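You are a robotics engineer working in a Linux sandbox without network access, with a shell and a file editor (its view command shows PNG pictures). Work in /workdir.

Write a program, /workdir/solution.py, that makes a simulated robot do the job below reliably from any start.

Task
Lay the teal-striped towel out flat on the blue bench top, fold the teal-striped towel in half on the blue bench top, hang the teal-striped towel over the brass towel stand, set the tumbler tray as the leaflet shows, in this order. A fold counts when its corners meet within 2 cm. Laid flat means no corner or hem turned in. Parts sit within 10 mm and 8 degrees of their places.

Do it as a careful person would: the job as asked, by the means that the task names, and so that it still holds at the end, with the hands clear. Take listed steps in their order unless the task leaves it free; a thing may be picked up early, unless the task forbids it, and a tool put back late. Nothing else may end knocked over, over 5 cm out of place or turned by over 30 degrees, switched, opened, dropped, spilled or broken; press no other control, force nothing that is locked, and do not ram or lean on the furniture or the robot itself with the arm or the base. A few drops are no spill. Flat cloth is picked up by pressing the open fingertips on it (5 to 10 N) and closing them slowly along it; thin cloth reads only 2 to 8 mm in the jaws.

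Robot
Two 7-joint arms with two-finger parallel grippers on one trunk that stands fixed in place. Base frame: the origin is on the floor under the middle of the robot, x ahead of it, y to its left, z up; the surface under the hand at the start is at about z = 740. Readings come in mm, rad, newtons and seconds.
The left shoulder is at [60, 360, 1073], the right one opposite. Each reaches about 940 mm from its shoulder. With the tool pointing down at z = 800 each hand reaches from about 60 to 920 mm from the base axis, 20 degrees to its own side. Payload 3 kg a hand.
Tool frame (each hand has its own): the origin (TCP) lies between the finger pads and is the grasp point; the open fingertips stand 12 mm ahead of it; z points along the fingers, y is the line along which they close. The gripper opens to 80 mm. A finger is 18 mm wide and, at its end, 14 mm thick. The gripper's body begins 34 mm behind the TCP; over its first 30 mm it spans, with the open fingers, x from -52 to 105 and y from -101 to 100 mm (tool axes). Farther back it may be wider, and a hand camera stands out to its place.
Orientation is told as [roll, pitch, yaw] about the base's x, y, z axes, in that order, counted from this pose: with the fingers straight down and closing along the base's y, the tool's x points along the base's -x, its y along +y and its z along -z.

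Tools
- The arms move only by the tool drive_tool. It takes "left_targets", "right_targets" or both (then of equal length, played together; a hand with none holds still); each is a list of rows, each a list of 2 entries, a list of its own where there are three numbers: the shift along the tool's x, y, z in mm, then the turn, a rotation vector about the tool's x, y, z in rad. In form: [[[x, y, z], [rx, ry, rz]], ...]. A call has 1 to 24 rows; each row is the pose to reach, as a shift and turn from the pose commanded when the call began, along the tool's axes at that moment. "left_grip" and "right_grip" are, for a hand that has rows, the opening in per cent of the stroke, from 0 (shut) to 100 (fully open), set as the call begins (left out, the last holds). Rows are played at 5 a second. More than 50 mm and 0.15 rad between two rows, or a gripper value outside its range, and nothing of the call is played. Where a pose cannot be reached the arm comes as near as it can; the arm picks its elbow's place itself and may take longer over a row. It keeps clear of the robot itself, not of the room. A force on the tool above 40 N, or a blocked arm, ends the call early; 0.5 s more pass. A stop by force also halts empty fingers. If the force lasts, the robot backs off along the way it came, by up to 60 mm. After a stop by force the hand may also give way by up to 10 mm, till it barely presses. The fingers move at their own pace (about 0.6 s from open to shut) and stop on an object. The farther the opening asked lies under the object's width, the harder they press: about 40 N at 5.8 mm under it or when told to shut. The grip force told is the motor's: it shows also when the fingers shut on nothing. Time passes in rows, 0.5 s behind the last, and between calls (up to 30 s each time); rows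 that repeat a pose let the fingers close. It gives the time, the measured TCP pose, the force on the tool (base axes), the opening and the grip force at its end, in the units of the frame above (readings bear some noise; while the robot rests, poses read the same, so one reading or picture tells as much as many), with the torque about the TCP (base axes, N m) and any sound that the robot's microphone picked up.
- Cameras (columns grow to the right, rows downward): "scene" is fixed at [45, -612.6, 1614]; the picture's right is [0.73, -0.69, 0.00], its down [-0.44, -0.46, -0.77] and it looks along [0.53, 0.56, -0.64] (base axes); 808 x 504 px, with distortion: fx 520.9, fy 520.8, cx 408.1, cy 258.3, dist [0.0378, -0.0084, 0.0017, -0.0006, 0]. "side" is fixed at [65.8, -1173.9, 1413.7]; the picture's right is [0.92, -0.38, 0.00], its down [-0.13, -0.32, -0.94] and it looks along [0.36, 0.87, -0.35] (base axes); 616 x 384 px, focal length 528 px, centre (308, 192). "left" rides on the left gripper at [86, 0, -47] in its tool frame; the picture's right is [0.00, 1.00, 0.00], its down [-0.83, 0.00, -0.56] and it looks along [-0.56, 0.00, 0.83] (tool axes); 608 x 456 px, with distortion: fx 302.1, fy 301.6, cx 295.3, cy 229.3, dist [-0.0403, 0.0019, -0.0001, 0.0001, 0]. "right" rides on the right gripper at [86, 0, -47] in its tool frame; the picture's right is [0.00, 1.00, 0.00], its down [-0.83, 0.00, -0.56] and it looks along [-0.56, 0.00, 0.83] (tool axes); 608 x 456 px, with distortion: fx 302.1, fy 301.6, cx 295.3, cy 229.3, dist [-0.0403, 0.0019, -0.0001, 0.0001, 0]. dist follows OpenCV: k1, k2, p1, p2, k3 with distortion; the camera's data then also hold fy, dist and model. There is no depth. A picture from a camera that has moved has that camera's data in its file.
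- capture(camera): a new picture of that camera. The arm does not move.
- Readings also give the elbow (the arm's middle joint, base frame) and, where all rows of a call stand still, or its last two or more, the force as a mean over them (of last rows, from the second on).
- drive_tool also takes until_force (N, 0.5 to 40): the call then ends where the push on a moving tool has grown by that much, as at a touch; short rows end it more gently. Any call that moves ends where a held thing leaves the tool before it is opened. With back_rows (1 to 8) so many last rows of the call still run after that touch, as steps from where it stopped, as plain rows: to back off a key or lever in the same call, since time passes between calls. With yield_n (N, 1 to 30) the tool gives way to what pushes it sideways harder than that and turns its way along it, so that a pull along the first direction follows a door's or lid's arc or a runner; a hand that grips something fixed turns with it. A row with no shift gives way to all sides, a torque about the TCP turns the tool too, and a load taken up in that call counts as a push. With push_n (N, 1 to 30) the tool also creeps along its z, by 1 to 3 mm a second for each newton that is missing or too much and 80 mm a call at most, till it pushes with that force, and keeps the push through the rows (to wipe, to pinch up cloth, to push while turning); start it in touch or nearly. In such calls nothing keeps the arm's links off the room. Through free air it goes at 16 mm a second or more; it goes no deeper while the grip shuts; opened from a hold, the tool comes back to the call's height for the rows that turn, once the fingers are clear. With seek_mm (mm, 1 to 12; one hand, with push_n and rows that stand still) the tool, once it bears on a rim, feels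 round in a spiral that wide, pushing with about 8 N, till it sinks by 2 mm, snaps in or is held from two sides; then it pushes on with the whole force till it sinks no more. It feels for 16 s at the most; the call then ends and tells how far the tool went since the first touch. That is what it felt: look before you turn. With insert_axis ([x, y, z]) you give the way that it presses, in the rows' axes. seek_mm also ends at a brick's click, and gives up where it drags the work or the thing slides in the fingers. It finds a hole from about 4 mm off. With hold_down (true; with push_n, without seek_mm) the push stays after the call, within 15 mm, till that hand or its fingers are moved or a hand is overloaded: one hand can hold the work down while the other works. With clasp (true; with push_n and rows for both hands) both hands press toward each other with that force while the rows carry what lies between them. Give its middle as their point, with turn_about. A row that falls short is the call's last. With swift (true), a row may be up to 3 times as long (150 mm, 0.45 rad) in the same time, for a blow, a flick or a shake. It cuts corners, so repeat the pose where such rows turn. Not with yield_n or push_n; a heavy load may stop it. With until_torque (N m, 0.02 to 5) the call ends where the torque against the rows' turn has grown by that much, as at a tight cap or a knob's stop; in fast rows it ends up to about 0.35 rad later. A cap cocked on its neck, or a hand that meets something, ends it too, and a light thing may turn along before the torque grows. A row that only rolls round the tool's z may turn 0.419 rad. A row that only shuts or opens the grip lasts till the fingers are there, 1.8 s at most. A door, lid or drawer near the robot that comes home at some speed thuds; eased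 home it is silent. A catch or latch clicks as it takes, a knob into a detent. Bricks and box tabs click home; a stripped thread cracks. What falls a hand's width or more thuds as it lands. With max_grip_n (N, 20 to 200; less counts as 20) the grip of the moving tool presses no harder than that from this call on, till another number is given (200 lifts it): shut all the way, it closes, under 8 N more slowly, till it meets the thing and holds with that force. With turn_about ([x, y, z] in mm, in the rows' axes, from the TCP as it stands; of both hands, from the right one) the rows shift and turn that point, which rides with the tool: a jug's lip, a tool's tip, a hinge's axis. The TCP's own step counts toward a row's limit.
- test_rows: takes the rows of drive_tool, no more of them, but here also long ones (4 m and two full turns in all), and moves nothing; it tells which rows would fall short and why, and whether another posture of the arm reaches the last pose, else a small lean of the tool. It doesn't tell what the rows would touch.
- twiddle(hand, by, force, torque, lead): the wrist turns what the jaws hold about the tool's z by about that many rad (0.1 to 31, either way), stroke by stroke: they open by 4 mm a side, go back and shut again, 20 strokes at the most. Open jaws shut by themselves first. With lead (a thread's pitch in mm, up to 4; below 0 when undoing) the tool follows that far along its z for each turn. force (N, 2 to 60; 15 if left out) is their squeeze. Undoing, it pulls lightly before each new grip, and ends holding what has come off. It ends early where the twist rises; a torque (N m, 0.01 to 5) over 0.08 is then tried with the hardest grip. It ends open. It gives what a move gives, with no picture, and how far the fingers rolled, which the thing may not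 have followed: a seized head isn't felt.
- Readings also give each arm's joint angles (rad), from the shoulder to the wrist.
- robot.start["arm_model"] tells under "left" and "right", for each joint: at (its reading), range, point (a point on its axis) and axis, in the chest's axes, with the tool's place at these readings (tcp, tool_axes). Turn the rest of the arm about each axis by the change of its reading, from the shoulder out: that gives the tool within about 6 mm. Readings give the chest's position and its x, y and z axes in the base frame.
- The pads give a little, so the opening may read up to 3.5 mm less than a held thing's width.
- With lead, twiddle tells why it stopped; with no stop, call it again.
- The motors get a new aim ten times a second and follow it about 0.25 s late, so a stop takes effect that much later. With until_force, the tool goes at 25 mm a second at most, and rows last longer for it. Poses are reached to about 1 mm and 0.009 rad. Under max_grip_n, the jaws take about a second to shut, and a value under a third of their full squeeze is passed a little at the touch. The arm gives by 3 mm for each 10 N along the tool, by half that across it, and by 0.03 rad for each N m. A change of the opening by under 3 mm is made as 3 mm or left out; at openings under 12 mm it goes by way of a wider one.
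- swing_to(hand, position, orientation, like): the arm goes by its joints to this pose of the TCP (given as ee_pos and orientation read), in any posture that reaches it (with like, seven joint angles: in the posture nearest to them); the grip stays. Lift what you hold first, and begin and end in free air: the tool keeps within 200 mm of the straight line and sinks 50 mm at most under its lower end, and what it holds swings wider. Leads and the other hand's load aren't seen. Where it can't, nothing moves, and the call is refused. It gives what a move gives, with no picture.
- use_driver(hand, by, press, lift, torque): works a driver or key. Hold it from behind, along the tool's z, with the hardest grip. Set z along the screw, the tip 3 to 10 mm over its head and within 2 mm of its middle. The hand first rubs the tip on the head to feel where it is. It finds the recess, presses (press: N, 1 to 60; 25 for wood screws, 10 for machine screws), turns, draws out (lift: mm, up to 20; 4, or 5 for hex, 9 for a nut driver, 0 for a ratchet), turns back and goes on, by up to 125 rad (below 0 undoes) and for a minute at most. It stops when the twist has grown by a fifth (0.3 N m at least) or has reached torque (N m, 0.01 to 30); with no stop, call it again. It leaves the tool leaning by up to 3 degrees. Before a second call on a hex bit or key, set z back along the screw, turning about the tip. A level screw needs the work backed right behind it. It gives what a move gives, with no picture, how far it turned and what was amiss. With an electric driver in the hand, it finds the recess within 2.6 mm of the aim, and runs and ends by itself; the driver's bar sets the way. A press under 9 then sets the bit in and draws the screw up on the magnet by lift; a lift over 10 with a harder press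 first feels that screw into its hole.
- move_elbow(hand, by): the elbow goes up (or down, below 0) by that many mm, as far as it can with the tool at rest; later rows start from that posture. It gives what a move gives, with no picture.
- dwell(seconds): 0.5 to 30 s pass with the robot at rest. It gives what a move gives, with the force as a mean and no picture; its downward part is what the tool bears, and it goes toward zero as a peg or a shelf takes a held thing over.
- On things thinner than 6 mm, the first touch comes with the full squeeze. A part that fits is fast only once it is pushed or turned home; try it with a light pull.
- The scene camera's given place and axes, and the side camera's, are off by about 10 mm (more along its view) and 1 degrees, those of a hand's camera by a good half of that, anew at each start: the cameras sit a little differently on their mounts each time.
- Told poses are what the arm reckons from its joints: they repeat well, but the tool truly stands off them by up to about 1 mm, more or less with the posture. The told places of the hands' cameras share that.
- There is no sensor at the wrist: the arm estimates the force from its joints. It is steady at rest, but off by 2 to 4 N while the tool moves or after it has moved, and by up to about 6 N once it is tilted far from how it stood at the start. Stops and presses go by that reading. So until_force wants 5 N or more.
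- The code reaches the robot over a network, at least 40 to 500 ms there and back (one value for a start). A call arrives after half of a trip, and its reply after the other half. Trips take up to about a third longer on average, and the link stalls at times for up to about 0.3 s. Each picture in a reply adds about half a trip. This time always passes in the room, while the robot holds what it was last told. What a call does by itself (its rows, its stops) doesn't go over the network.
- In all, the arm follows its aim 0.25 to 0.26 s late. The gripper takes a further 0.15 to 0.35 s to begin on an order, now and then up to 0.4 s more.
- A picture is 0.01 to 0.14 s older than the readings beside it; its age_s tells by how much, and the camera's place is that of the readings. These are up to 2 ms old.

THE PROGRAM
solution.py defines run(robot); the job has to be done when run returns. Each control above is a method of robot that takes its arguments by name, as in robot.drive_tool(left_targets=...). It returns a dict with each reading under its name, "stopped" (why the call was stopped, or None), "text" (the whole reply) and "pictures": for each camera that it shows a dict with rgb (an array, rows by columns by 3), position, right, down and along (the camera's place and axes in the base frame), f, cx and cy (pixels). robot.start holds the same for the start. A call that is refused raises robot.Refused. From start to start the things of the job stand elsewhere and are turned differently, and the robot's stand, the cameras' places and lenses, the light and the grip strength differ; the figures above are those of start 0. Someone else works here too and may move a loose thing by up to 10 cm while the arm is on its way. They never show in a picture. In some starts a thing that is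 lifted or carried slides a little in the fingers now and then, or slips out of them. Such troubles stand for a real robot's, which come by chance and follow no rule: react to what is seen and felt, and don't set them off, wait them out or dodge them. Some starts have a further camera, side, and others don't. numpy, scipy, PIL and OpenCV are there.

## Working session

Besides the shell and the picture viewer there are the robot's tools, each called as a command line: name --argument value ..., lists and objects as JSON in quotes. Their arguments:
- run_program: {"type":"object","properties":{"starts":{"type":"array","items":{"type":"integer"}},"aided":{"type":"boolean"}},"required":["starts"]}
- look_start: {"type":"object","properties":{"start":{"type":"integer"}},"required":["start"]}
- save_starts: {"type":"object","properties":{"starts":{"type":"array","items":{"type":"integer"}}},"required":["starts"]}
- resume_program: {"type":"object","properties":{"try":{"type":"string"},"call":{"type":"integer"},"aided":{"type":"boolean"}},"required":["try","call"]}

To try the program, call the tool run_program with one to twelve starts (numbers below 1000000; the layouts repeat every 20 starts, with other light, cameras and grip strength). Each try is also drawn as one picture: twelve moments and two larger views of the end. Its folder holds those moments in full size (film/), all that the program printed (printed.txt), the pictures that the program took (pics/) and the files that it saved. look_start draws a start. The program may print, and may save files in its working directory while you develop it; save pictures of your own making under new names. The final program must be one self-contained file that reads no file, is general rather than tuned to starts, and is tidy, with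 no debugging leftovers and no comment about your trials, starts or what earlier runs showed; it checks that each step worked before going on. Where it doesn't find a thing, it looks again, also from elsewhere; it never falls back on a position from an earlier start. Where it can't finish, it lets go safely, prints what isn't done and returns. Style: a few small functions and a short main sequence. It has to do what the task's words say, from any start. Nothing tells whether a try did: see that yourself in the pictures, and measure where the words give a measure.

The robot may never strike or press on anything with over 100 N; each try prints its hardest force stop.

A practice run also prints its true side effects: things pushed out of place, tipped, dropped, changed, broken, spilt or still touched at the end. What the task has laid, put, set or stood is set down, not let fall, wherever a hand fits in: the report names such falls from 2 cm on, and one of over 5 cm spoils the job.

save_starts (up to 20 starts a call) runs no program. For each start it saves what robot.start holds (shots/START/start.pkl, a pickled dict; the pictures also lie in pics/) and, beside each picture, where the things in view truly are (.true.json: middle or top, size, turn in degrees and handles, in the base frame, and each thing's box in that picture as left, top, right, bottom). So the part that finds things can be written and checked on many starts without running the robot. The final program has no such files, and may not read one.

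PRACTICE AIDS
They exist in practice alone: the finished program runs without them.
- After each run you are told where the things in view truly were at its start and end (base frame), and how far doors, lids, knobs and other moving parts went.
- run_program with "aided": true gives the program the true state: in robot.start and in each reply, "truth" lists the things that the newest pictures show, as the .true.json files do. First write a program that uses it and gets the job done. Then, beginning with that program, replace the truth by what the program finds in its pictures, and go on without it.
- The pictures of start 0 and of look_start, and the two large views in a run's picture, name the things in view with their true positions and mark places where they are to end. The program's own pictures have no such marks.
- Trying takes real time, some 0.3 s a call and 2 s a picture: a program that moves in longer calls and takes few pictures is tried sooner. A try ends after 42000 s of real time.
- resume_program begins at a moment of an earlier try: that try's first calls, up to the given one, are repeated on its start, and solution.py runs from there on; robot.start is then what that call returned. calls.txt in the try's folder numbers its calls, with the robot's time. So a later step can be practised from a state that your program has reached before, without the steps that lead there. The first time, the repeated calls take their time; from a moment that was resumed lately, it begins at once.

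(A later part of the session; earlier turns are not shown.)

```bash
cd /workdir && cat src/p3.py && sed -n 1,260p src/p4.py
```

```text
# ------------------------------------------------------------------ the survey

def stand_shape():
    feet = [ring(26, BENCH + 5) + [x, 0, 0] for x in (-RAIL_LENGTH / 2, RAIL_LENGTH / 2)]
    return np.concatenate([stand_points(24) + offset for offset in 9 * np.r_[np.eye(3), -np.eye(3)]] + feet)


def leaflet_shape(half_width):
    across, up = lattice(np.linspace(-half_width, half_width, 30), np.linspace(0, LEAFLET_HEIGHT, 18)).T
    return np.column_stack([up * LEAFLET_SLOPE, across, BENCH + up])


def rack_shape(slots):
    return np.concatenate([outline(40, 36, BENCH + 40), mat_arcs(slots, MAT_RADIUS)])


def tray_shape():
    return lattice(np.linspace(-100, 100, 14), np.linspace(-53, 53, 8), [BENCH + 9])


Thing = namedtuple("Thing", "model yaws shape")
THINGS = {"stand": Thing(stand_model(), range(-15, 16, 3), stand_shape()),
          "tray": Thing(tray_model(), range(0, 180, 10), tray_shape()),
          "rack": Thing(rack_model(SLOTS), range(-90, 90, 10), rack_shape(SLOTS)),
          "green": Thing(glass_model("green"), (0,), glass_points()),
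          "brown": Thing(glass_model("brown"), (0,), glass_points())}

SURVEY = [{"left": [viewpoint([520, 150], 560)], "right": [viewpoint([570, -300], 560)]},
          {"left": [viewpoint([600, 330], 520, 35, 25)], "right": [viewpoint([600, -380], 500, -35, 25)]},
          {"left": [viewpoint([620, 40], 480, -60, 32)], "right": [viewpoint([620, -200], 480, 60, 32)]}]


def bench_spots(cell):
    """Spots of the bench that are not behind the leaflet."""
    spots = lattice(np.arange(cell.front, cell.front + 520, 4), np.arange(-720, 620, 4))
    leaflet = cell.places["leaflet"]
    depth, across = ((spots - leaflet[:2]) @ unit(leaflet[2] + turn) for turn in (0, 90))
    return spots[(depth < 0) | (abs(across) > 220)]


def survey(cell):
    """Look over the bench, calibrate the hand cameras on it and find every thing but the towel."""
    shots = []
    aside = 40 * min(cell.setbacks, 1) * unit(100 * cell.setbacks)
    for paths in [None] + SURVEY:
        if paths:
            cell.move({hand: shifted(paths[hand], *aside) for hand in HANDS}, 80, hold=1)
        shots += [(hand, cell.picture(hand), cell.pose(hand)) for hand in HANDS]
    cell.mounts, points = calibrate([shot[:2] for shot in shots])
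    cell.tints = {hand: bench_tint([View(picture) for _, picture, _ in shots[i::2]])
                  for i, hand in enumerate(HANDS)}
    views = [View(picture, cell.mounts[hand]).classify(cell.tints[hand], pose, 80)
             for hand, picture, pose in shots]
    cell.front = find_front(views[2:4])
    leaflet, half_width = find_leaflet(points, cell.front)
    cell.shapes["leaflet"] = leaflet_shape(half_width)
    cell.note("leaflet", leaflet)
    for name, thing in THINGS.items():
        match = search(views, thing.model, bench_spots(cell), thing.yaws)[0]
        if match.score < 0.3:
            raise Setback("the %s was not found" % name)
        cell.note(name, match.place)
    cell.towel = free_middle(cell)
    return True


def free_middle(cell):
    """The middle of the free part of the bench, beside the stand."""
    return np.array([max(cell.front + 130, 380), cell.places["stand"][1] - 310, 0])


def recheck(cell, view):
    """Follow up loose things that a view shows to have been moved."""
    for name in ("tray", "rack", "green", "brown"):
        thing, place = THINGS[name], cell.places[name]
        if score([view], thing.model.cues, place) < 0.3:
            match = search([view], thing.model, around(place, 120, 4), thing.yaws)[0]
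            if match.score > 0.55:
                cell.note(name, match.place)


def overview(cell, xy, distance=470):
    """The left camera's view of a spot from above, with the right arm and the fingers out of its way."""
    cell.park("right")
    ways = [[viewpoint(xy, distance - less, yaw, tilt, 10)]
            for less in (0, 60) for yaw in (0, -30) for tilt in np.roll((15, 22, 8), cell.setbacks)]
    cell.go("left", ways, 0, "look at the towel")
    cell.relax("left")
    view = cell.look("left")
    recheck(cell, view)
    return view


def peek(cell, hand, xy):
    """A hand camera's close view of a spot, from that hand's side."""
    ways = [[viewpoint(xy, distance, -SIDE[hand] * yaw, 24)] for distance in (300, 380) for yaw in (75, 45, 105, 15)]
    cell.go(hand, ways, 0, "look at the towel")
    return cell.look(hand)


# ------------------------------------------------------------ handling cloth

# A place of the towel to pinch: how it looks, the hand's yaw against the place's, the fingers'
# opening before the pinch, how far the hand moves along the place's x while they shut, and the
# least thickness that they must then hold.
Grasp = namedtuple("Grasp", "model place turn opening drag least", defaults=(36, 0, 2))
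# One hand's way as it trails the towel toward its own side: y, height and the hand's pitch.
TRAIL = [(-130, 570, -45), (130, 320, -15), (160, 100, 0)]
SKIM = 1.8                                 # fingertips would jar on the bare bench, and stay this far over it


def both(place, along, z, gap, left=(0, 0), right=(0, 0)):
    """Poses of both hands, `gap` apart across a place's x, cameras outward, with (roll, pitch)."""
    spots = put([[along, gap / 2, z], [along, -gap / 2, z]], place)
    return np.array([[*spots[0], *left, place[2] - 90], [*spots[1], *right, place[2] + 90]])


def split(waypoints, names=HANDS):
    return dict(zip(names, np.swapaxes(waypoints, 0, 1)))


def held(cell):
    """The place midway between the hands, and the gap between them."""
    left, right = cell.poses()[:, :2]
    return np.array([*(left + right) / 2, wrap(bearing(left - right) - 90)]), np.linalg.norm(left - right)


def path_room(cell, waypoints, opening=20):
    paths = split(between(waypoints, 30))
    return min(cell.clearance(hand, paths[hand], opening, ["tray"]) for hand in HANDS)


def carry(cell, waypoints, step=30, least=1, **options):
    """Move both hands, which must still hold the towel afterwards."""
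    touched = cell.move(split(waypoints), step=step, **options)
    if min(map(cell.width, HANDS)) < least:
        raise Setback("the towel slipped out of the fingers")
    return touched


def approach(hand, place, turn=0, pitch=0):
    """The hand's way down to cloth that lies at a place, ending just over it."""
    height = CLOTH + 9 * abs(np.sin(np.radians(pitch)))
    tips = hand_pose(place, height, wrap(place[2] + turn, MID_YAW[hand]), pitch)
    return np.array([backed_off(tips, distance) for distance in (112, 50, 17)])


def tip_height(pose, opening):
    """How far the lower fingertip is above the bench."""
    return pose[2] - abs(axes_of(pose)[2]) @ [9, opening / 2 + 14, 12] - BENCH


def press(cell, hand, shifts, opening, force, **options):
    """Move the fingertips by these shifts, pressed straight down unless the bench is bare under
    them. One jolt, as they meet something hard, is let pass."""
    pose = cell.pose(hand)
    path = {hand: [shifted(pose, *shift) for shift in shifts]}
    if tip_height(pose, cell.width(hand)) > SKIM + 1:
        options.update(push_n=force, insert_axis=(-axes_of(pose)[2]).tolist())
    with suppress(Setback):
        return cell.move(path, opening, **options)
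    cell.move(path, opening, **options)


def touch_down(cell, hand, way, opening, force):
    """Follow an approach, slowly at its end, until the fingertips press on what lies there."""
    lowest = shifted(way[2], dz=SKIM - tip_height(way[2], opening))
    cell.move({hand: way[1:2]})
    cell.move({hand: [way[2], lowest]}, step=3, until_force=10)
    DEBUG(cell, "touch %.1f" % tip_height(cell.pose(hand), cell.width(hand)), cell.pose(hand)[3:5])
    press(cell, hand, [(0, 0)], opening, force, hold=1)


def relocate(view, grasp, span):
    place, fit = locate([view], grasp.model, grasp.place, span, 24)
    if fit < 0.5:
        raise Setback("the towel is not where it was seen")
    return grasp._replace(place=place)


def inward(view, place):
    """The direction from a place at the towel's edge to its bulk."""
    circle = ring(40, CLOTH)
    return unit(bearing(shown([view], "cloth", circle + [*place[:2], 0]) @ circle))


def close_on(cell, hand, way, grasp, force):
    """Go down to the cloth and shut the fingers along it; tells whether they hold it."""
    drag = grasp.drag * unit(grasp.place[2])
    touch_down(cell, hand, way, grasp.opening, force)
    press(cell, hand, [drag], 0, force, step=6, hold=3, max_grip_n=200)
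    if cell.width(hand) > grasp.least:
        cell.pinching.add(hand)
        return True
    DEBUG(cell, "missed", hand, cell.pose(hand), grasp.place, cell.width(hand))
    if cell.width(hand) > 1:               # too little: spread out again what was gathered
        press(cell, hand, [-drag], grasp.opening, 7, step=6, hold=2)
    cell.move({hand: [backed_off(cell.pose(hand), 40)]}, grasp.opening)
    return False


def pinch(cell, hand, grasp, pitches=(0, 10, 20, 30), twists=(0, 20, -20)):
    """Pinch the cloth after a close look at it. A leaning hand takes it farther from its edge;
    so does one that has missed, which also presses harder."""
    misses = 0
    for _ in range(6):
        ways = [approach(hand, grasp.place, grasp.turn + twist, pitch) for twist in twists for pitch in pitches]
        way = cell.go(hand, ways, grasp.opening, "pinch the towel", enough=12)
        view = cell.look(hand)
        expected, grasp = grasp.place, relocate(view, grasp, 30)
        dx, dy, turn = grasp.place - expected
        if np.hypot(dx, dy) < 12 and abs(turn) < 15:
            way = shifted(way, *((3 * misses + 7 * ramp(way[0, 4], 10, 30)) * inward(view, grasp.place)))
            if close_on(cell, hand, way + [dx, dy, 0, 0, 0, turn], grasp, 12 if misses else 10):
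                return
            misses += 1
    raise Setback("the fingers did not catch the towel")


def slide(cell, hand, strokes, opening, force=7, step=12, turns=(0, -25, 25, -65, 65, -105, 105), over=()):
    """Press the fingertips on something flat and draw them along the first stroke that has room."""
    def way(stroke, turn, pitch):
        downs = [approach(hand, [*spot, MID_YAW[hand]], turn, pitch) for spot in stroke]
        return np.array([*downs[0], *(down[-1] for down in downs[1:]), downs[-1][0]])

    ways = [way(stroke, turn, pitch) for stroke in strokes for turn in turns for pitch in (0, 15, 30, 42)]
    way = cell.go(hand, ways, opening, "slide it", over, 10)
    touch_down(cell, hand, way, opening, force)
    press(cell, hand, (way[3:-1] - way[2])[:, :2], opening, force, step=step)
    cell.move({hand: way[-1:]})


def pinch_loose(cell, hand, grasp):
    """Pinch cloth that lies loosely, along either thread; if the hand has no room, draw the cloth clear."""
    for _ in range(3):
        with suppress(OutOfReach):
            return pinch(cell, hand, grasp, twists=(0, 90, -90, 20, -20, 70, -70))
        shift = 50 * unit(bearing(free_middle(cell) + [40, 0, 0] - grasp.place))
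        spots = put([[along, 0, 0] for along in range(0, 126, 25)], grasp.place)[:, :2]
        slide(cell, hand, [(spot, spot + shift) for spot in spots], 0)
        grasp = grasp._replace(place=grasp.place + [*shift, 0])
    raise Setback("there is no room to pinch the towel")


def release(cell, outward, names=HANDS):
    """Let go of corners so that they fall outward, and rise."""
    away = shifted(cell.poses(names), *(22 * outward))
    cell.pinching -= set(names)
    with suppress(OutOfReach):
        cell.move(split([away], names), 44, step=5)
        cell.move(split([shifted(away, dz=35)], names))


def trail(cell, hand):
    """Let the towel hang from one hand and lay it across the bench, its lowest corner first."""
    side, cell.towel = SIDE[hand], free_middle(cell)
    cell.park(OTHER[hand])
    way = [hand_pose(cell.towel[:2] + [0, side * y], BENCH + z, -90 * side, pitch) for y, z, pitch in TRAIL]
    if cell.pose(hand)[2] < BENCH + 90:
        cell.move({hand: [backed_off(cell.pose(hand), 90)]})
    cell.move({hand: cell.route(hand, way) or way[:1]}, step=30, hold=4)
    cell.move({hand: way[1:]}, step=20)


def put_down(cell, names):
    """Lower the cloth in these hands to the bench and let go of it."""
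    poses = cell.poses(names)
    poses[:, 2] = CLOTH + 28
    cell.move(split([poses], names), step=5, until_force=8)
    release(cell, -unit(0), names)


def lay_down(cell):
    """After a setback: lay what the hands still hold of the towel on the free part of the bench."""
    names = [hand for hand in HANDS if hand in cell.pinching and cell.width(hand) > 1]
    if not names:
        return
    heights = cell.poses(names)[:, 2] - BENCH
    if heights.max() > 120 and len(names) == 1:
        trail(cell, names[0])
    elif heights.max() > 120:
        cell.towel, gap = free_middle(cell), min(held(cell)[1], 300)
        cell.move(split([shifted(cell.poses(), dz=max(400 - heights.min(), 0)),
                         both(cell.towel, 120, BENCH + 400, gap), both(cell.towel, -30, BENCH + 100, gap)]), step=25)
    put_down(cell, names)


# ------------------------------------------------------------ laying it flat

# The towel's own frame has x across it and y along it. Its corners by their signs:
CORNERS = NEAR_LEFT, NEAR_RIGHT, FAR_LEFT, FAR_RIGHT = (-1, 1), (-1, -1), (1, 1), (1, -1)
HALF_TOWEL = np.array([TOWEL_WIDTH, TOWEL_LENGTH]) / 2
HEM_GAP, EDGE_GAP = 2 * (HALF_TOWEL - INSET)  # between the corners' pinch points
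BLUNT = 12                                 # a corner that lacks more of its tip is turned in
# The hands' way as they lay the towel down toward the robot: x in its frame, z and their lean back.
LAY = [(185, 1030, 20), (145, 1002, 20), (20, 885, 10), (-75, 800, 0), (-103, 772, 0)]
# The opened fingers' shifts after that, which brush the edge flat: in x, inward and in z.
SWEEP = [(-25, 4, -8), (-52, 7, -10), (-28, 7, 35)]


def side_of(corner):
    return -corner[0] * corner[1]


def find_corner(view, make_model, corner, middle, span=240):
    """The best match for one corner of a towel that lies round a spot, if possible with its hem aside."""
    guess = np.array([*(middle[:2] + [0, 100 * corner[1]]), -90 * corner[1] - 12])
    for turn in (32, 80):
        match = locate([view], make_model(side_of(corner)), guess, span, turn)
        if match.score > 0.6:
            break
    return match


def slack(spots):
    """For each corner and each other one, the shift away from it that a flat towel calls for."""
    flat = np.array(CORNERS) * (HALF_TOWEL - INSET)
    spans = spots[:, None] - spots
    lengths = np.linalg.norm(spans, axis=2)
    short = np.maximum(np.linalg.norm(flat[:, None] - flat, axis=2) - lengths, 0)
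    return spans * (short / np.maximum(lengths, 1))[..., None]


def bluntness(view, place, side):
    """How much is missing from the tip of a corner that ought to be square."""
    ticks = np.arange(-18, 60, 1.5)
    points = put(patch(side, ticks, ticks), place)
    mask = (shown([view], "cloth", points) > 0.5).reshape(len(ticks), -1)
    parts = cv2.connectedComponents(cv2.morphologyEx(mask.astype(np.uint8), cv2.MORPH_CLOSE, None))[1].ravel()
    cloth = points[parts == np.bincount(parts, mask.ravel()).argmax(), :2]
    u, v = (cloth @ -unit(place[2] + turn + np.arange(-20, 21, 4)) for turn in (0, 90 * side))
    return (u.max(0) + v.max(0) - (u + v).max(0)).min()


def bench_room(cell, places, without=()):
    """How far the flat towel, at each place, keeps from the things on the bench and from its edge."""
    points = cell.obstacles(without)
    offsets = points[None, points[:, 2] < BENCH + 45, :2] - places[:, None, :2]
    local = np.stack([(offsets * unit(places[:, 2] + turn).T[:, None]).sum(-1) for turn in (0, 90)], -1)
    to_edge = put(outline(*HALF_TOWEL, 0, 2), places)[..., 0].min(1) - cell.front
    return np.minimum(box_distance(local, -HALF_TOWEL, HALF_TOWEL).min(1), to_edge)


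def lay_path(cell, place, gap=434):
    """The left hand leans away from the rail, the right one from its own shoulder, as far as needed."""
    left, right = both(place, LAY[-1][0], 0, gap)[:, :2]
    left_pitch = np.interp(cell.places["stand"][1] - left[1], [75, 92, 112, 132], [45, 35, 20, 0])
    right_pitch = np.interp(apart(right, SHOULDER["right"]), [250, 320], [30, 0])
    return [both(place, along, z, gap, (lean, left_pitch), (-lean, right_pitch)) for along, z, lean in LAY]


def sweep_path(poses):
    left, right = poses
    return [np.array([shifted(left, dx, -dy, dz), shifted(right, dx, dy, dz)]) for dx, dy, dz in SWEEP]


def plan_flat(cell, lift):
    """The place to lay the towel, between the stand and the other things. After a lift by its
```

```bash
cd /workdir && sed -n 261,480p src/p4.py && cat src/p5.py
```

```text
    diagonal, the end next to the stand must leave room for a hand."""
    def path(place):
        poses = lay_path(cell, place)
        return poses + (sweep_path(poses[-1]) if lift == "edge" else [shifted(poses[-1], -22, 0, dz) for dz in (0, 35)])
    beside = cell.places["stand"][1] - TOWEL_LENGTH / 2
    places = lattice(cell.front + np.arange(170, 275, 10), beside - np.arange(50, 150, 5), [0])
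    cramp = np.linalg.norm(places[:, :2] - [130, 220] - SHOULDER["right"][:2], axis=1)
    merit = (0.5 * np.minimum(bench_room(cell, places), 25) + np.minimum(bench_room(cell, places, ["tray"]), 15)
             + 0.2 * np.minimum(cramp, 290) - 0.05 * places[:, 0] - 0.05 * abs(places[:, 1] - beside + 90)
             - (lift == "diagonal") * 5 * np.maximum(places[:, 1] - beside + 85, 0))
    return choose(places[np.argsort(-merit)], lambda place: path_room(cell, path(place)),
                  lambda place: cell.reaches(split(path(place))), "lay the towel out", enough=8)


def bare_right_corner(cell, spot):
    """The grasp at the towel's right corner, which is drawn out if pleats lie on it."""
    for tries_left in (2, 1, 0):
        view = peek(cell, "right", spot)
        place, fit = find_corner(view, tip_model, NEAR_RIGHT, spot[:2] + [0, 140], 160)
        if fit < 0.5:
            raise Setback("the towel's second corner does not show")
        tip = put(patch(-1, [18], [1]), place)[0, :2]
        spot = np.maximum(tip + 45 * unit(place[2] + 90), [cell.front + 12, -np.inf])
        if not tries_left or score([view], [stripe_cue(-1, (20, 28, 36, 44))], place) > 0.25:
            return Grasp(tip_model(-1), place, 0)
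        slide(cell, "right", [(tip, spot)], 0, turns=place[2] - MID_YAW["right"] + np.array([-90, -65, 90, 0]))


def take_near_edge(cell, view, middle):
    """Pinch the left corner and draw it aside, out of the right hand's way; pinch the right corner."""
    left, right = (find_corner(view, tip_model, corner, middle) for corner in (NEAR_LEFT, NEAR_RIGHT))
    if left.score < 0.5:
        raise Setback("no corner of the towel shows")
    pinch_loose(cell, "left", Grasp(tip_model(1), left.place, 0))
    y = cell.places["stand"][1] - 145
    distinct = right.score > 0.6 and apart(right.place, left.place) > 60
    other = right.place if distinct else np.array([cell.front + 100, y - 300])
    x = max(left.place[0], 340, other[0] + np.sqrt(max(250 ** 2 - (y - other[1]) ** 2, 0)))
    cell.move({"left": [backed_off(cell.pose("left"), 40), hand_pose([x, y], BENCH + 90, -90)]}, step=25)
    pinch(cell, "right", bare_right_corner(cell, other))


def spread(cell, place):
    """Lift the towel by the two ends in the hands, stretch it and lay it down at a place."""
    clear = np.array([backed_off(pose, 60) for pose in cell.poses()])
    aside = min(cell.places["stand"][1] - 150 - clear[0, 1], 0)
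    high = np.array([hand_pose([np.clip(x, 380, 680), y + aside], max(z, BENCH + 280), yaw)
                     for x, y, z, _, _, yaw in clear])
    past_rail = clear + (high - clear) * [0.4, 0.8, 0.4, 0.4, 0.4, 0]
    carry(cell, [clear, past_rail, high, both(place, 100, BENCH + 380, np.clip(held(cell)[1], 250, 390))])
    taut = carry(cell, [both(place, 100, BENCH + 380, 442)], step=5, until_force=10)
    if held(cell)[1] < 340:
        raise Setback("the hands hold too short a piece of the towel")
    path = lay_path(cell, place, held(cell)[1] - 10 * taut - 4)
    carry(cell, path[:1], hold=2)
    carry(cell, path[1:], step=20)


def sweep_off(cell):
    """Let go of an edge that was pinched from its far side, and would stay turned in."""
    poses = cell.poses()
    *brush, up = sweep_path(poses)
    cell.move(split([poses]), max(map(cell.width, HANDS)) + 12, hold=2)
    cell.pinching.clear()
    cell.move(split(brush), step=6)
    cell.move(split([up]), 44)


def end_grasp(place, turn=0):
    return Grasp(end_model(), place, turn, 44)


def take_any_end(cell, view):
    """Pinch whatever sticks out of the heap; tells with which hand."""
    for place, fit in search([view], end_model(), bench_spots(cell)[::3], range(0, 360, 20), 4):
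        hand = "left" if place[1] > 60 else "right"
        if fit > 0.5:
            with suppress(Setback):
                cell.park(OTHER[hand])
                pinch(cell, hand, end_grasp(place, wrap(place[2], MID_YAW[hand], 180) - place[2]))
                return hand
    raise Setback("no end of the towel could be taken")


def take_lowest_corner(cell, hand):
    """Trail the towel from the other hand, and pinch the corner that hung lowest."""
    trail(cell, OTHER[hand])
    guess = np.array([*(cell.towel[:2] + [0, 110 * SIDE[hand]]), -90 * SIDE[hand]])
    place, fit = locate([peek(cell, hand, guess)], end_model(), guess, 150, 60)
    if fit < 0.5:
        raise Setback("the towel's end does not show")
    pinch_loose(cell, hand, end_grasp(place))


def take_diagonal(cell, view):
    """Get two opposite corners of any heap into the hands. Spread by them, the towel bares a long edge."""
    hand = take_any_end(cell, view)
    take_lowest_corner(cell, OTHER[hand])
    put_down(cell, [hand])
    take_lowest_corner(cell, hand)


def stripe_shown(view, place, side):
    """How many pixels show of the broad stripe that begins near a corner."""
    parts = cv2.connectedComponents((view.maps["teal"] > 0.5).astype(np.uint8))[1]
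    pixels = view.pixels(put(patch(side, range(56, 84, 3)), place))
    columns, rows = np.clip(pixels, 0, np.flip(parts.shape) - 1).astype(int).T
    return max((np.sum(parts == part) for part in set(parts[rows, columns]) - {0}), default=0)


def find_long_edge(cell, view):
    """The left and right grasp at a long edge with an open corner, if there is one. The longer the
    edge and the more of a corner's broad stripe shows, the less lies on top of it."""
    edges = []
    for side, ahead in itertools.product((1, -1), (-90, 90)):
        for place, fit in search([view], corner_model(side, 2.2), bench_spots(cell), ahead + np.arange(-54, 55, 6), 2):
            guess = put([[EDGE_GAP - 10, 0, place[2] + 180]], place)[0]
            corner = locate([view], corner_model(-side, 2.2), guess, 120, 48)
            ends = search([view], end_model(), around(guess, 120), guess[2] + np.arange(-48, 49, 8), 3)
            end = max(ends, key=lambda end: end.score * min(apart(end.place, place), EDGE_GAP))
            to_corner, to_end = apart(corner.place, place), apart(end.place, place)
            cloth = shown([view], "cloth", rod([*place[:2], CLOTH], [*end.place[:2], CLOTH], 30)).mean()
            if min(fit, end.score, cloth) > 0.55:
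                square = corner.score > 0.7 and to_corner > min(to_end, EDGE_GAP) - 50
                second = Grasp(tip_model(-side), corner.place, 0) if square else end_grasp(end.place)
                stripes = (fit * stripe_shown(view, place, side)
                           + square * corner.score * stripe_shown(view, corner.place, -side))
                length = ramp(to_corner if square else to_end, 250, EDGE_GAP - 50)
                edges.append((stripes * length, [Grasp(tip_model(side), place, 0), second][::-np.sign(ahead)]))
    return max(edges, key=lambda edge: edge[0])[1] if edges else None


def untuck(cell, spots, index, size):
    """Stroke the towel inward beside a corner that is turned under, so that it rolls out, and back."""
    inward = unit(cell.towel[2] + bearing(-np.array(CORNERS[index])))
    tip = spots[index ^ 1] + spots[index ^ 2] - spots[index ^ 3] - INSET * np.sqrt(2) * inward
    starts = [tip + (1.5 * size + extra) * inward for extra in (38, 60, 90)]
    slide(cell, HANDS[index % 2], [(start, start + (2 * size + 25) * inward, start) for start in starts], 0)


def smooth(cell, hand, spot, pull):
    """Draw a corner outward until the ridge behind it is gone, pressing as near it as there is room."""
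    shift, along = pull * (1 + 6 / np.linalg.norm(pull)), unit(bearing(pull))
    shift[0] = max(shift[0], cell.front + 15 - spot[0])
    aside = unit(wrap(bearing(pull) + 90, bearing(cell.towel[:2] - spot), 180))
    starts = [spot + off * aside - back * along for off in (0, 25, 50, 80) for back in (0, 15, 30, 60)]
    slide(cell, hand, [(start, start + shift) for start in starts], 0)


def slide_clear(cell, place):
    """Draw the flat towel off what it lies on, as far as the stand allows; tells whether it did."""
    shifts = lattice(range(-20, 21, 5), range(0, 81, 5), [0])
    room = bench_room(cell, place + shifts)
    free = bench_room(cell, place + shifts, set(cell.bodies) - {"stand"}) > 6
    best = np.argmax(np.minimum(room, 6) - 0.05 * np.linalg.norm(shifts, axis=1) + 100 * free)
    needed = bench_room(cell, place[None])[0] < min(-4, room[best] - 12)
    if needed:
        spots = put([[0, along, 0] for along in (215, 190, 160)], place)[:, :2]
        slide(cell, "left", [(spot, spot + shifts[best, :2]) for spot in spots], 70)
    return needed


def touch_up(cell, spots, blunt):
    """Tells whether an outspread towel lies quite flat and free; if not, mends its worst flaw."""
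    cell.towel = np.array([*spots.mean(0), bearing(np.array(CORNERS)[:, 1] @ spots) - 90])
    short = np.linalg.norm(slack(spots), axis=2)
    pulls = slack(spots)[range(4), short.argmax(1)]
    overhang = cell.front + INSET - 2 - spots[:2, 0]
    if overhang.max() > 0:
        worst = overhang.argmax()
        return smooth(cell, HANDS[worst], spots[worst + 2], np.array([overhang[worst] + 12, 0]))
    worst = blunt.argmax()
    if blunt[worst] > BLUNT:
        return untuck(cell, spots, worst, max(blunt[worst], short[worst].max()))
    if short.max() < 10:
        return not slide_clear(cell, cell.towel)
    room = np.linalg.norm(cell.obstacles()[:, None, :2] - spots - pulls, axis=2).min(0)
    merit = short.sum(1) + np.minimum(room, 50) - [0, 0, 5, 5] - 1000 * (short.max(1) < 10)
    worst = merit.argmax()
    return smooth(cell, HANDS[worst % 2], spots[worst], pulls[worst])


def lay_anew(cell, view):
    """Lift the towel and lay it down: an untouched heap by its two near corners, any other by a
    long edge or, if none shows or that has not helped, by a diagonal."""
    untouched = not cell.lifts and cell.setbacks < 2
    edge = not untouched and cell.lifts[-3:] != 3 * ["edge"] and find_long_edge(cell, view)
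    lift = "corners" if untouched else "edge" if edge else "diagonal"
    place, cell.touch_ups = plan_flat(cell, lift), 0
    if untouched:
        take_near_edge(cell, view, cell.towel)
    cell.lifts.append(lift)
    if lift == "diagonal":
        take_diagonal(cell, view)
    for hand, grasp in zip(HANDS, edge or ()):
        pinch_loose(cell, hand, grasp)
    cell.towel = place
    spread(cell, place)
    return sweep_off(cell) if edge else release(cell, -unit(0))


def flat_step(cell):
    """Tells whether the towel lies flat; if not, does the next thing toward that."""
    view = overview(cell, cell.towel)
    places, fits = map(np.array, zip(*(find_corner(view, corner_model, corner, cell.towel) for corner in CORNERS)))
    short = np.linalg.norm(slack(places[:, :2]), axis=2)
    DEBUG(cell, 'flat', np.round(fits, 2).tolist(), short.max(1), places[:, :2].ravel())
    if fits.min() > 0.45 and short.max() < (90 if cell.touch_ups < 6 else 10):
        blunt = np.array([bluntness(view, place, side_of(corner)) for place, corner in zip(places, CORNERS)])
        DEBUG(cell, 'blunt', blunt)
        edge_turned_under = max(short[0, 2], short[1, 3]) > 30 + 2 * blunt.max()
        if not edge_turned_under:
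            cell.touch_ups += 1
            with suppress(OutOfReach):
                return touch_up(cell, places[:, :2], blunt)
    return lay_anew(cell, view)


# ---------------------------------------------------------------- folding it

# The hands' way as they lift the hem: the shares of their shift and turn, least x, z, the share of their lean.
TURN = [(0, 0.1, 400, 850, 0.7), (0.1, 0.3, 430, 910, 0), (0.6, 0.6, 430, 1170, 0), (1, 1, 430, 1235, 0)]
# The hands' way (x from the lower hem, z) as they lay the towel away from the robot and fold it back.
FOLD = [(-45, 1235), (-40, 1212), (50, 1186), (100, 1146), (280, 980)]
FOLD_BACK = [(215, 930), (115, 860)]
FOLD_END = [(56, 800), (32, 774)]
OVERLAP = np.array([-4, 1, -1.4])          # the upper layer has the longer way round the rail
GIVE_WAY = np.array([6, 20, 45, -18, 0, 0])  # the left hand leans out of the right arm's way


def find_hem(cell):
    """The grasps at the two corners of the flat towel's right hem."""
    guess = put([[0, -160, 0]], cell.towel)[0]
    view = overview(cell, guess, 420)
    near, far = (find_corner(view, corner_model, corner, guess, 200) for corner in (NEAR_RIGHT, FAR_RIGHT))
    if min(near.score, far.score) < 0.45 or abs(apart(near.place, far.place) - HEM_GAP) > 45:
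        raise Setback("the towel's hem was not found")
    yaw = bearing(far.place - near.place)
    cell.towel = np.array([*(near.place + far.place)[:2] / 2 + (HALF_TOWEL[1] - INSET) * unit(yaw + 90), yaw])
    return Grasp(corner_model(-1), near.place, -90, drag=16), Grasp(corner_model(1), far.place, 90)


def hem_shift(cell, near, far):
    """The least slide of the towel that gives both hands room at its hem; None if it needs none."""
    def room(shift):
        left = approach("left", near.place + shift, near.turn)
        right = approach("right", far.place + shift, far.turn, 10)
        return min(cell.clearance("left", [*left, left[-1] + GIVE_WAY], near.opening),
                   cell.clearance("right", right, far.opening))
    back = np.linspace(0, np.clip(near.place[0] - cell.front - 15, 0, 120), 9)
    shifts = lattice(-back, range(0, 221, 20), [0])
    rooms = np.array([room(shift) for shift in shifts])
    best = np.argmax(np.minimum(rooms, 25) - 0.02 * np.linalg.norm(shifts, axis=1))
    return shifts[best, :2] if rooms[0] < min(12, rooms[best] - 5) else None


def turn_path(cell, place):
    """Lift the towel by its hem and turn it until the hem faces the robot."""
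    start, end = held(cell)[0], np.array([*put([[FOLD[0][0], 0, 0]], place)[0, :2], place[2]])
    leans = cell.poses()[:, 3:5]
    waypoints = []
    for moved, turned, least_x, z, lean in TURN:
        middle = start + (end - start) * [moved, moved, turned]
        middle[0] = max(middle[0], least_x)
        waypoints.append(both(middle, 0, z, HEM_GAP - 12, *leans * lean))
    return waypoints + fold_path(place)[:1]


def fold_path(place, steps=FOLD):
    return [both(place, along, z, HEM_GAP - 5) for along, z in steps]


def plan_fold(cell):
    """The place for the middle of the lower hem, with room to pinch the crease later."""
    def path(place):
        return fold_path(place, FOLD + FOLD_BACK + [(10, BENCH + 30), (220, BENCH + 20)])
    places = lattice(max(cell.front + 30, 280) + np.arange(0, 81, 20),
                     cell.places["stand"][1] - np.array([295, 275, 315, 335]), [0])
    return choose(places, lambda place: path_room(cell, path(place), 66),
                  lambda place: cell.reaches(split(turn_path(cell, place) + fold_path(place))), "fold the towel")


def hem_corners(views, hem, span):
    """The grasps at the left and right corner of a hem that faces the robot, each from its own view."""
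    guesses = put([[INSET, HEM_GAP / 2, hem[2]], [INSET, -HEM_GAP / 2, hem[2]]], hem)
    return [relocate(view, Grasp(corner_model(side), guess, 90 * side), span)
            for view, side, guess in zip(views, (-1, 1), guesses)]


def spots_of(grasps):
    return np.array([grasp.place[:2] for grasp in grasps])


def hem_place(grasps):
    left, right = spots_of(grasps)
    yaw = bearing(left - right) - 90
    return np.array([*((left + right) / 2 - INSET * unit(yaw)), yaw])


def lay_lower_half(cell):
    """Lay the lower half of the held towel down, anew if its hem is not straight; gives its corners."""
    for _ in range(3):
        hem = plan_fold(cell)
        carry(cell, turn_path(cell, hem), hold=4)
        carry(cell, fold_path(hem), step=42)
        cell.raise_elbow("left")
        carry(cell, fold_path(hem, FOLD_BACK), step=20)
        views = [cell.look(hand) for hand in HANDS]
        with suppress(Setback):
            lower = hem_corners(views, hem, 60)
            blunt = [bluntness(view, grasp.place, side) for view, grasp, side in zip(views, lower, (-1, 1))]
            gap = np.linalg.norm(np.subtract(*spots_of(lower)))
            DEBUG(cell, "lower", hem, hem_place(lower), np.array(blunt), gap.round())
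            if max(blunt) < BLUNT and abs(gap - HEM_GAP) < 15:
                return lower
    raise Setback("a corner of the hem stays turned in")


def fold_over(cell):
    """Fold the held hem onto the other, whose corners are noted before they get covered."""
    cell.lower_corners = None
    lower = lay_lower_half(cell)
    cell.towel = hem_place(lower)
    carry(cell, fold_path(cell.towel + OVERLAP, FOLD_END), step=15)
    cell.lower_corners = spots_of(lower)
    release(cell, -unit(cell.towel[2]))


def upper_corners(cell):
    """A view of the folded towel, and the grasps at its two upper corners."""
    view = overview(cell, put([[100, 0, 0]], cell.towel)[0], 380 + 40 * (cell.setbacks % 3))
    return view, hem_corners([view, view], cell.towel, 120)


def check_fold(cell):
    """Tells whether the corners of the fold meet; if not, folds it anew."""
    upper = upper_corners(cell)[1]
    DEBUG(cell, "fold error", (spots_of(upper) - cell.lower_corners).ravel(), cell.towel)
    if np.linalg.norm(spots_of(upper) - cell.lower_corners, axis=1).max() < 15:
        return True
    for hand, grasp in zip(HANDS, upper):
        pinch(cell, hand, grasp)
    return fold_over(cell)


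def fold_step(cell):
    """Tells whether the towel lies folded hem to hem; if not, does the next thing toward that."""
    if cell.lower_corners is not None:
        return check_fold(cell)
    near, far = find_hem(cell)
    shift = hem_shift(cell, near, far)
    if shift is not None:
        spot = put([[0, -110, 0]], cell.towel)[0, :2]
        cell.towel = cell.towel + [*shift, 0]
        return slide(cell, "left", [(spot, spot + shift)], 70)
    pinch(cell, "left", near, (0, 10))
    cell.move({"left": [cell.pose("left") + GIVE_WAY]})
    cell.raise_elbow("left")
    pinch(cell, "right", far, (10, 0, 20))
    return fold_over(cell)


# ---------------------------------------------------------------- hanging it

# The cloth's way over the rail: how far on its near side (-y), z, the turn against the rail and
# the share of the left hand's lean.
DRAPE = [(140, 1180, 0, 0), (-36, 1180, 5, 0), (-36, 1090, 5, 0), (-16, 1018, 0, 0.15),
         (20, 1006, 0, 0.4), (48, 976, 0, 0.75), (54, 938, 0, 1)]


def drape_path(cell, gap, lean, roll):
    """Poses in which the cloth leaves both hands' fingertips along one line. At a far stand
    the hands lean away from the robot, for reach."""
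    stand = cell.places["stand"]
    far = ramp(stand[0], 560, 710)
    waypoints = []
    for aside, z, turn, share in DRAPE:
        place = put([[-15 * far, -aside, stand[2] - 90 + turn]], stand)[0]
        poses = both(place, 0, z, gap, (-lean * share, far * (20 - 10 * share)), (roll, 0))
        poses[1, 5] -= 20 * far
        waypoints.append(np.array([backed_off(pose, 20) for pose in poses]))
    return waypoints


def hang_path(cell, lean, roll):
    """Lift the towel by its crease, turn it along the rail, drape it and draw back."""
    start, gap = held(cell)
    drape = drape_path(cell, gap - 4, lean, roll)
    lift = both(start, -30, 950, gap - 2)
    end = np.array([*drape[0][:, :2].mean(0), -90])
    turn = [both(start + (end - start) * [1, moved, turned], -20, z, gap - 4, *drape[0][:, 3:5] * turned)
            for moved, turned, z in ((0.2, 0.3, 1100), (0.5, 0.65, 1170))]
    return [lift] + turn + drape + [np.array([backed_off(pose, 70) for pose in drape[-1]])]


def hangs(cell):
    """Whether the towel covers the rail and none of it lies on the bench beside the stand."""
    stand = cell.places["stand"]
    view = overview(cell, stand, 560)
    on, off = lattice(range(-100, 101, 20), [0], [RAIL + 10]), lattice(range(-120, 121, 20), (-130, -90, 90), [CLOTH])
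    DEBUG(cell, "hangs %.2f" % score([view], [("cloth", on, off)], stand))
    return score([view], [("cloth", on, off)], stand) > 0.7


def hang_step(cell):
    """Take the folded towel by its crease, drape it over the rail and tell whether it hangs there."""
    view, upper = upper_corners(cell)
    cell.towel = hem = hem_place(upper)
    for hand, side in SIDE.items():
        place = put([[TOWEL_LENGTH / 2 - CREASE_INSET, side * HEM_GAP / 2, hem[2] + 180]], hem)[0]
        pinch(cell, hand, relocate(view, Grasp(crease_model(side), place, 90 * side, 66, 26, 6.5), 40))
    paths = [hang_path(cell, lean, roll) for roll in (45, 60, 75) for lean in (32, 42, 24)]
    path = choose(paths, lambda path: np.inf, lambda path: cell.reaches(split(path)), "hang the towel")
    carry(cell, path[:4], least=5, hold=3)
    DEBUG(cell, "carried", cell.width("left"), cell.width("right"), cell.pose("right"))
    carry(cell, path[4:5], step=20, least=5, hold=4)
    carry(cell, path[5:-1], step=20)
    cell.move(split(path[-2:-1]), 40, hold=4)
    cell.pinching.clear()
    cell.move(split(path[-1:]), step=15)
    return hangs(cell)
```

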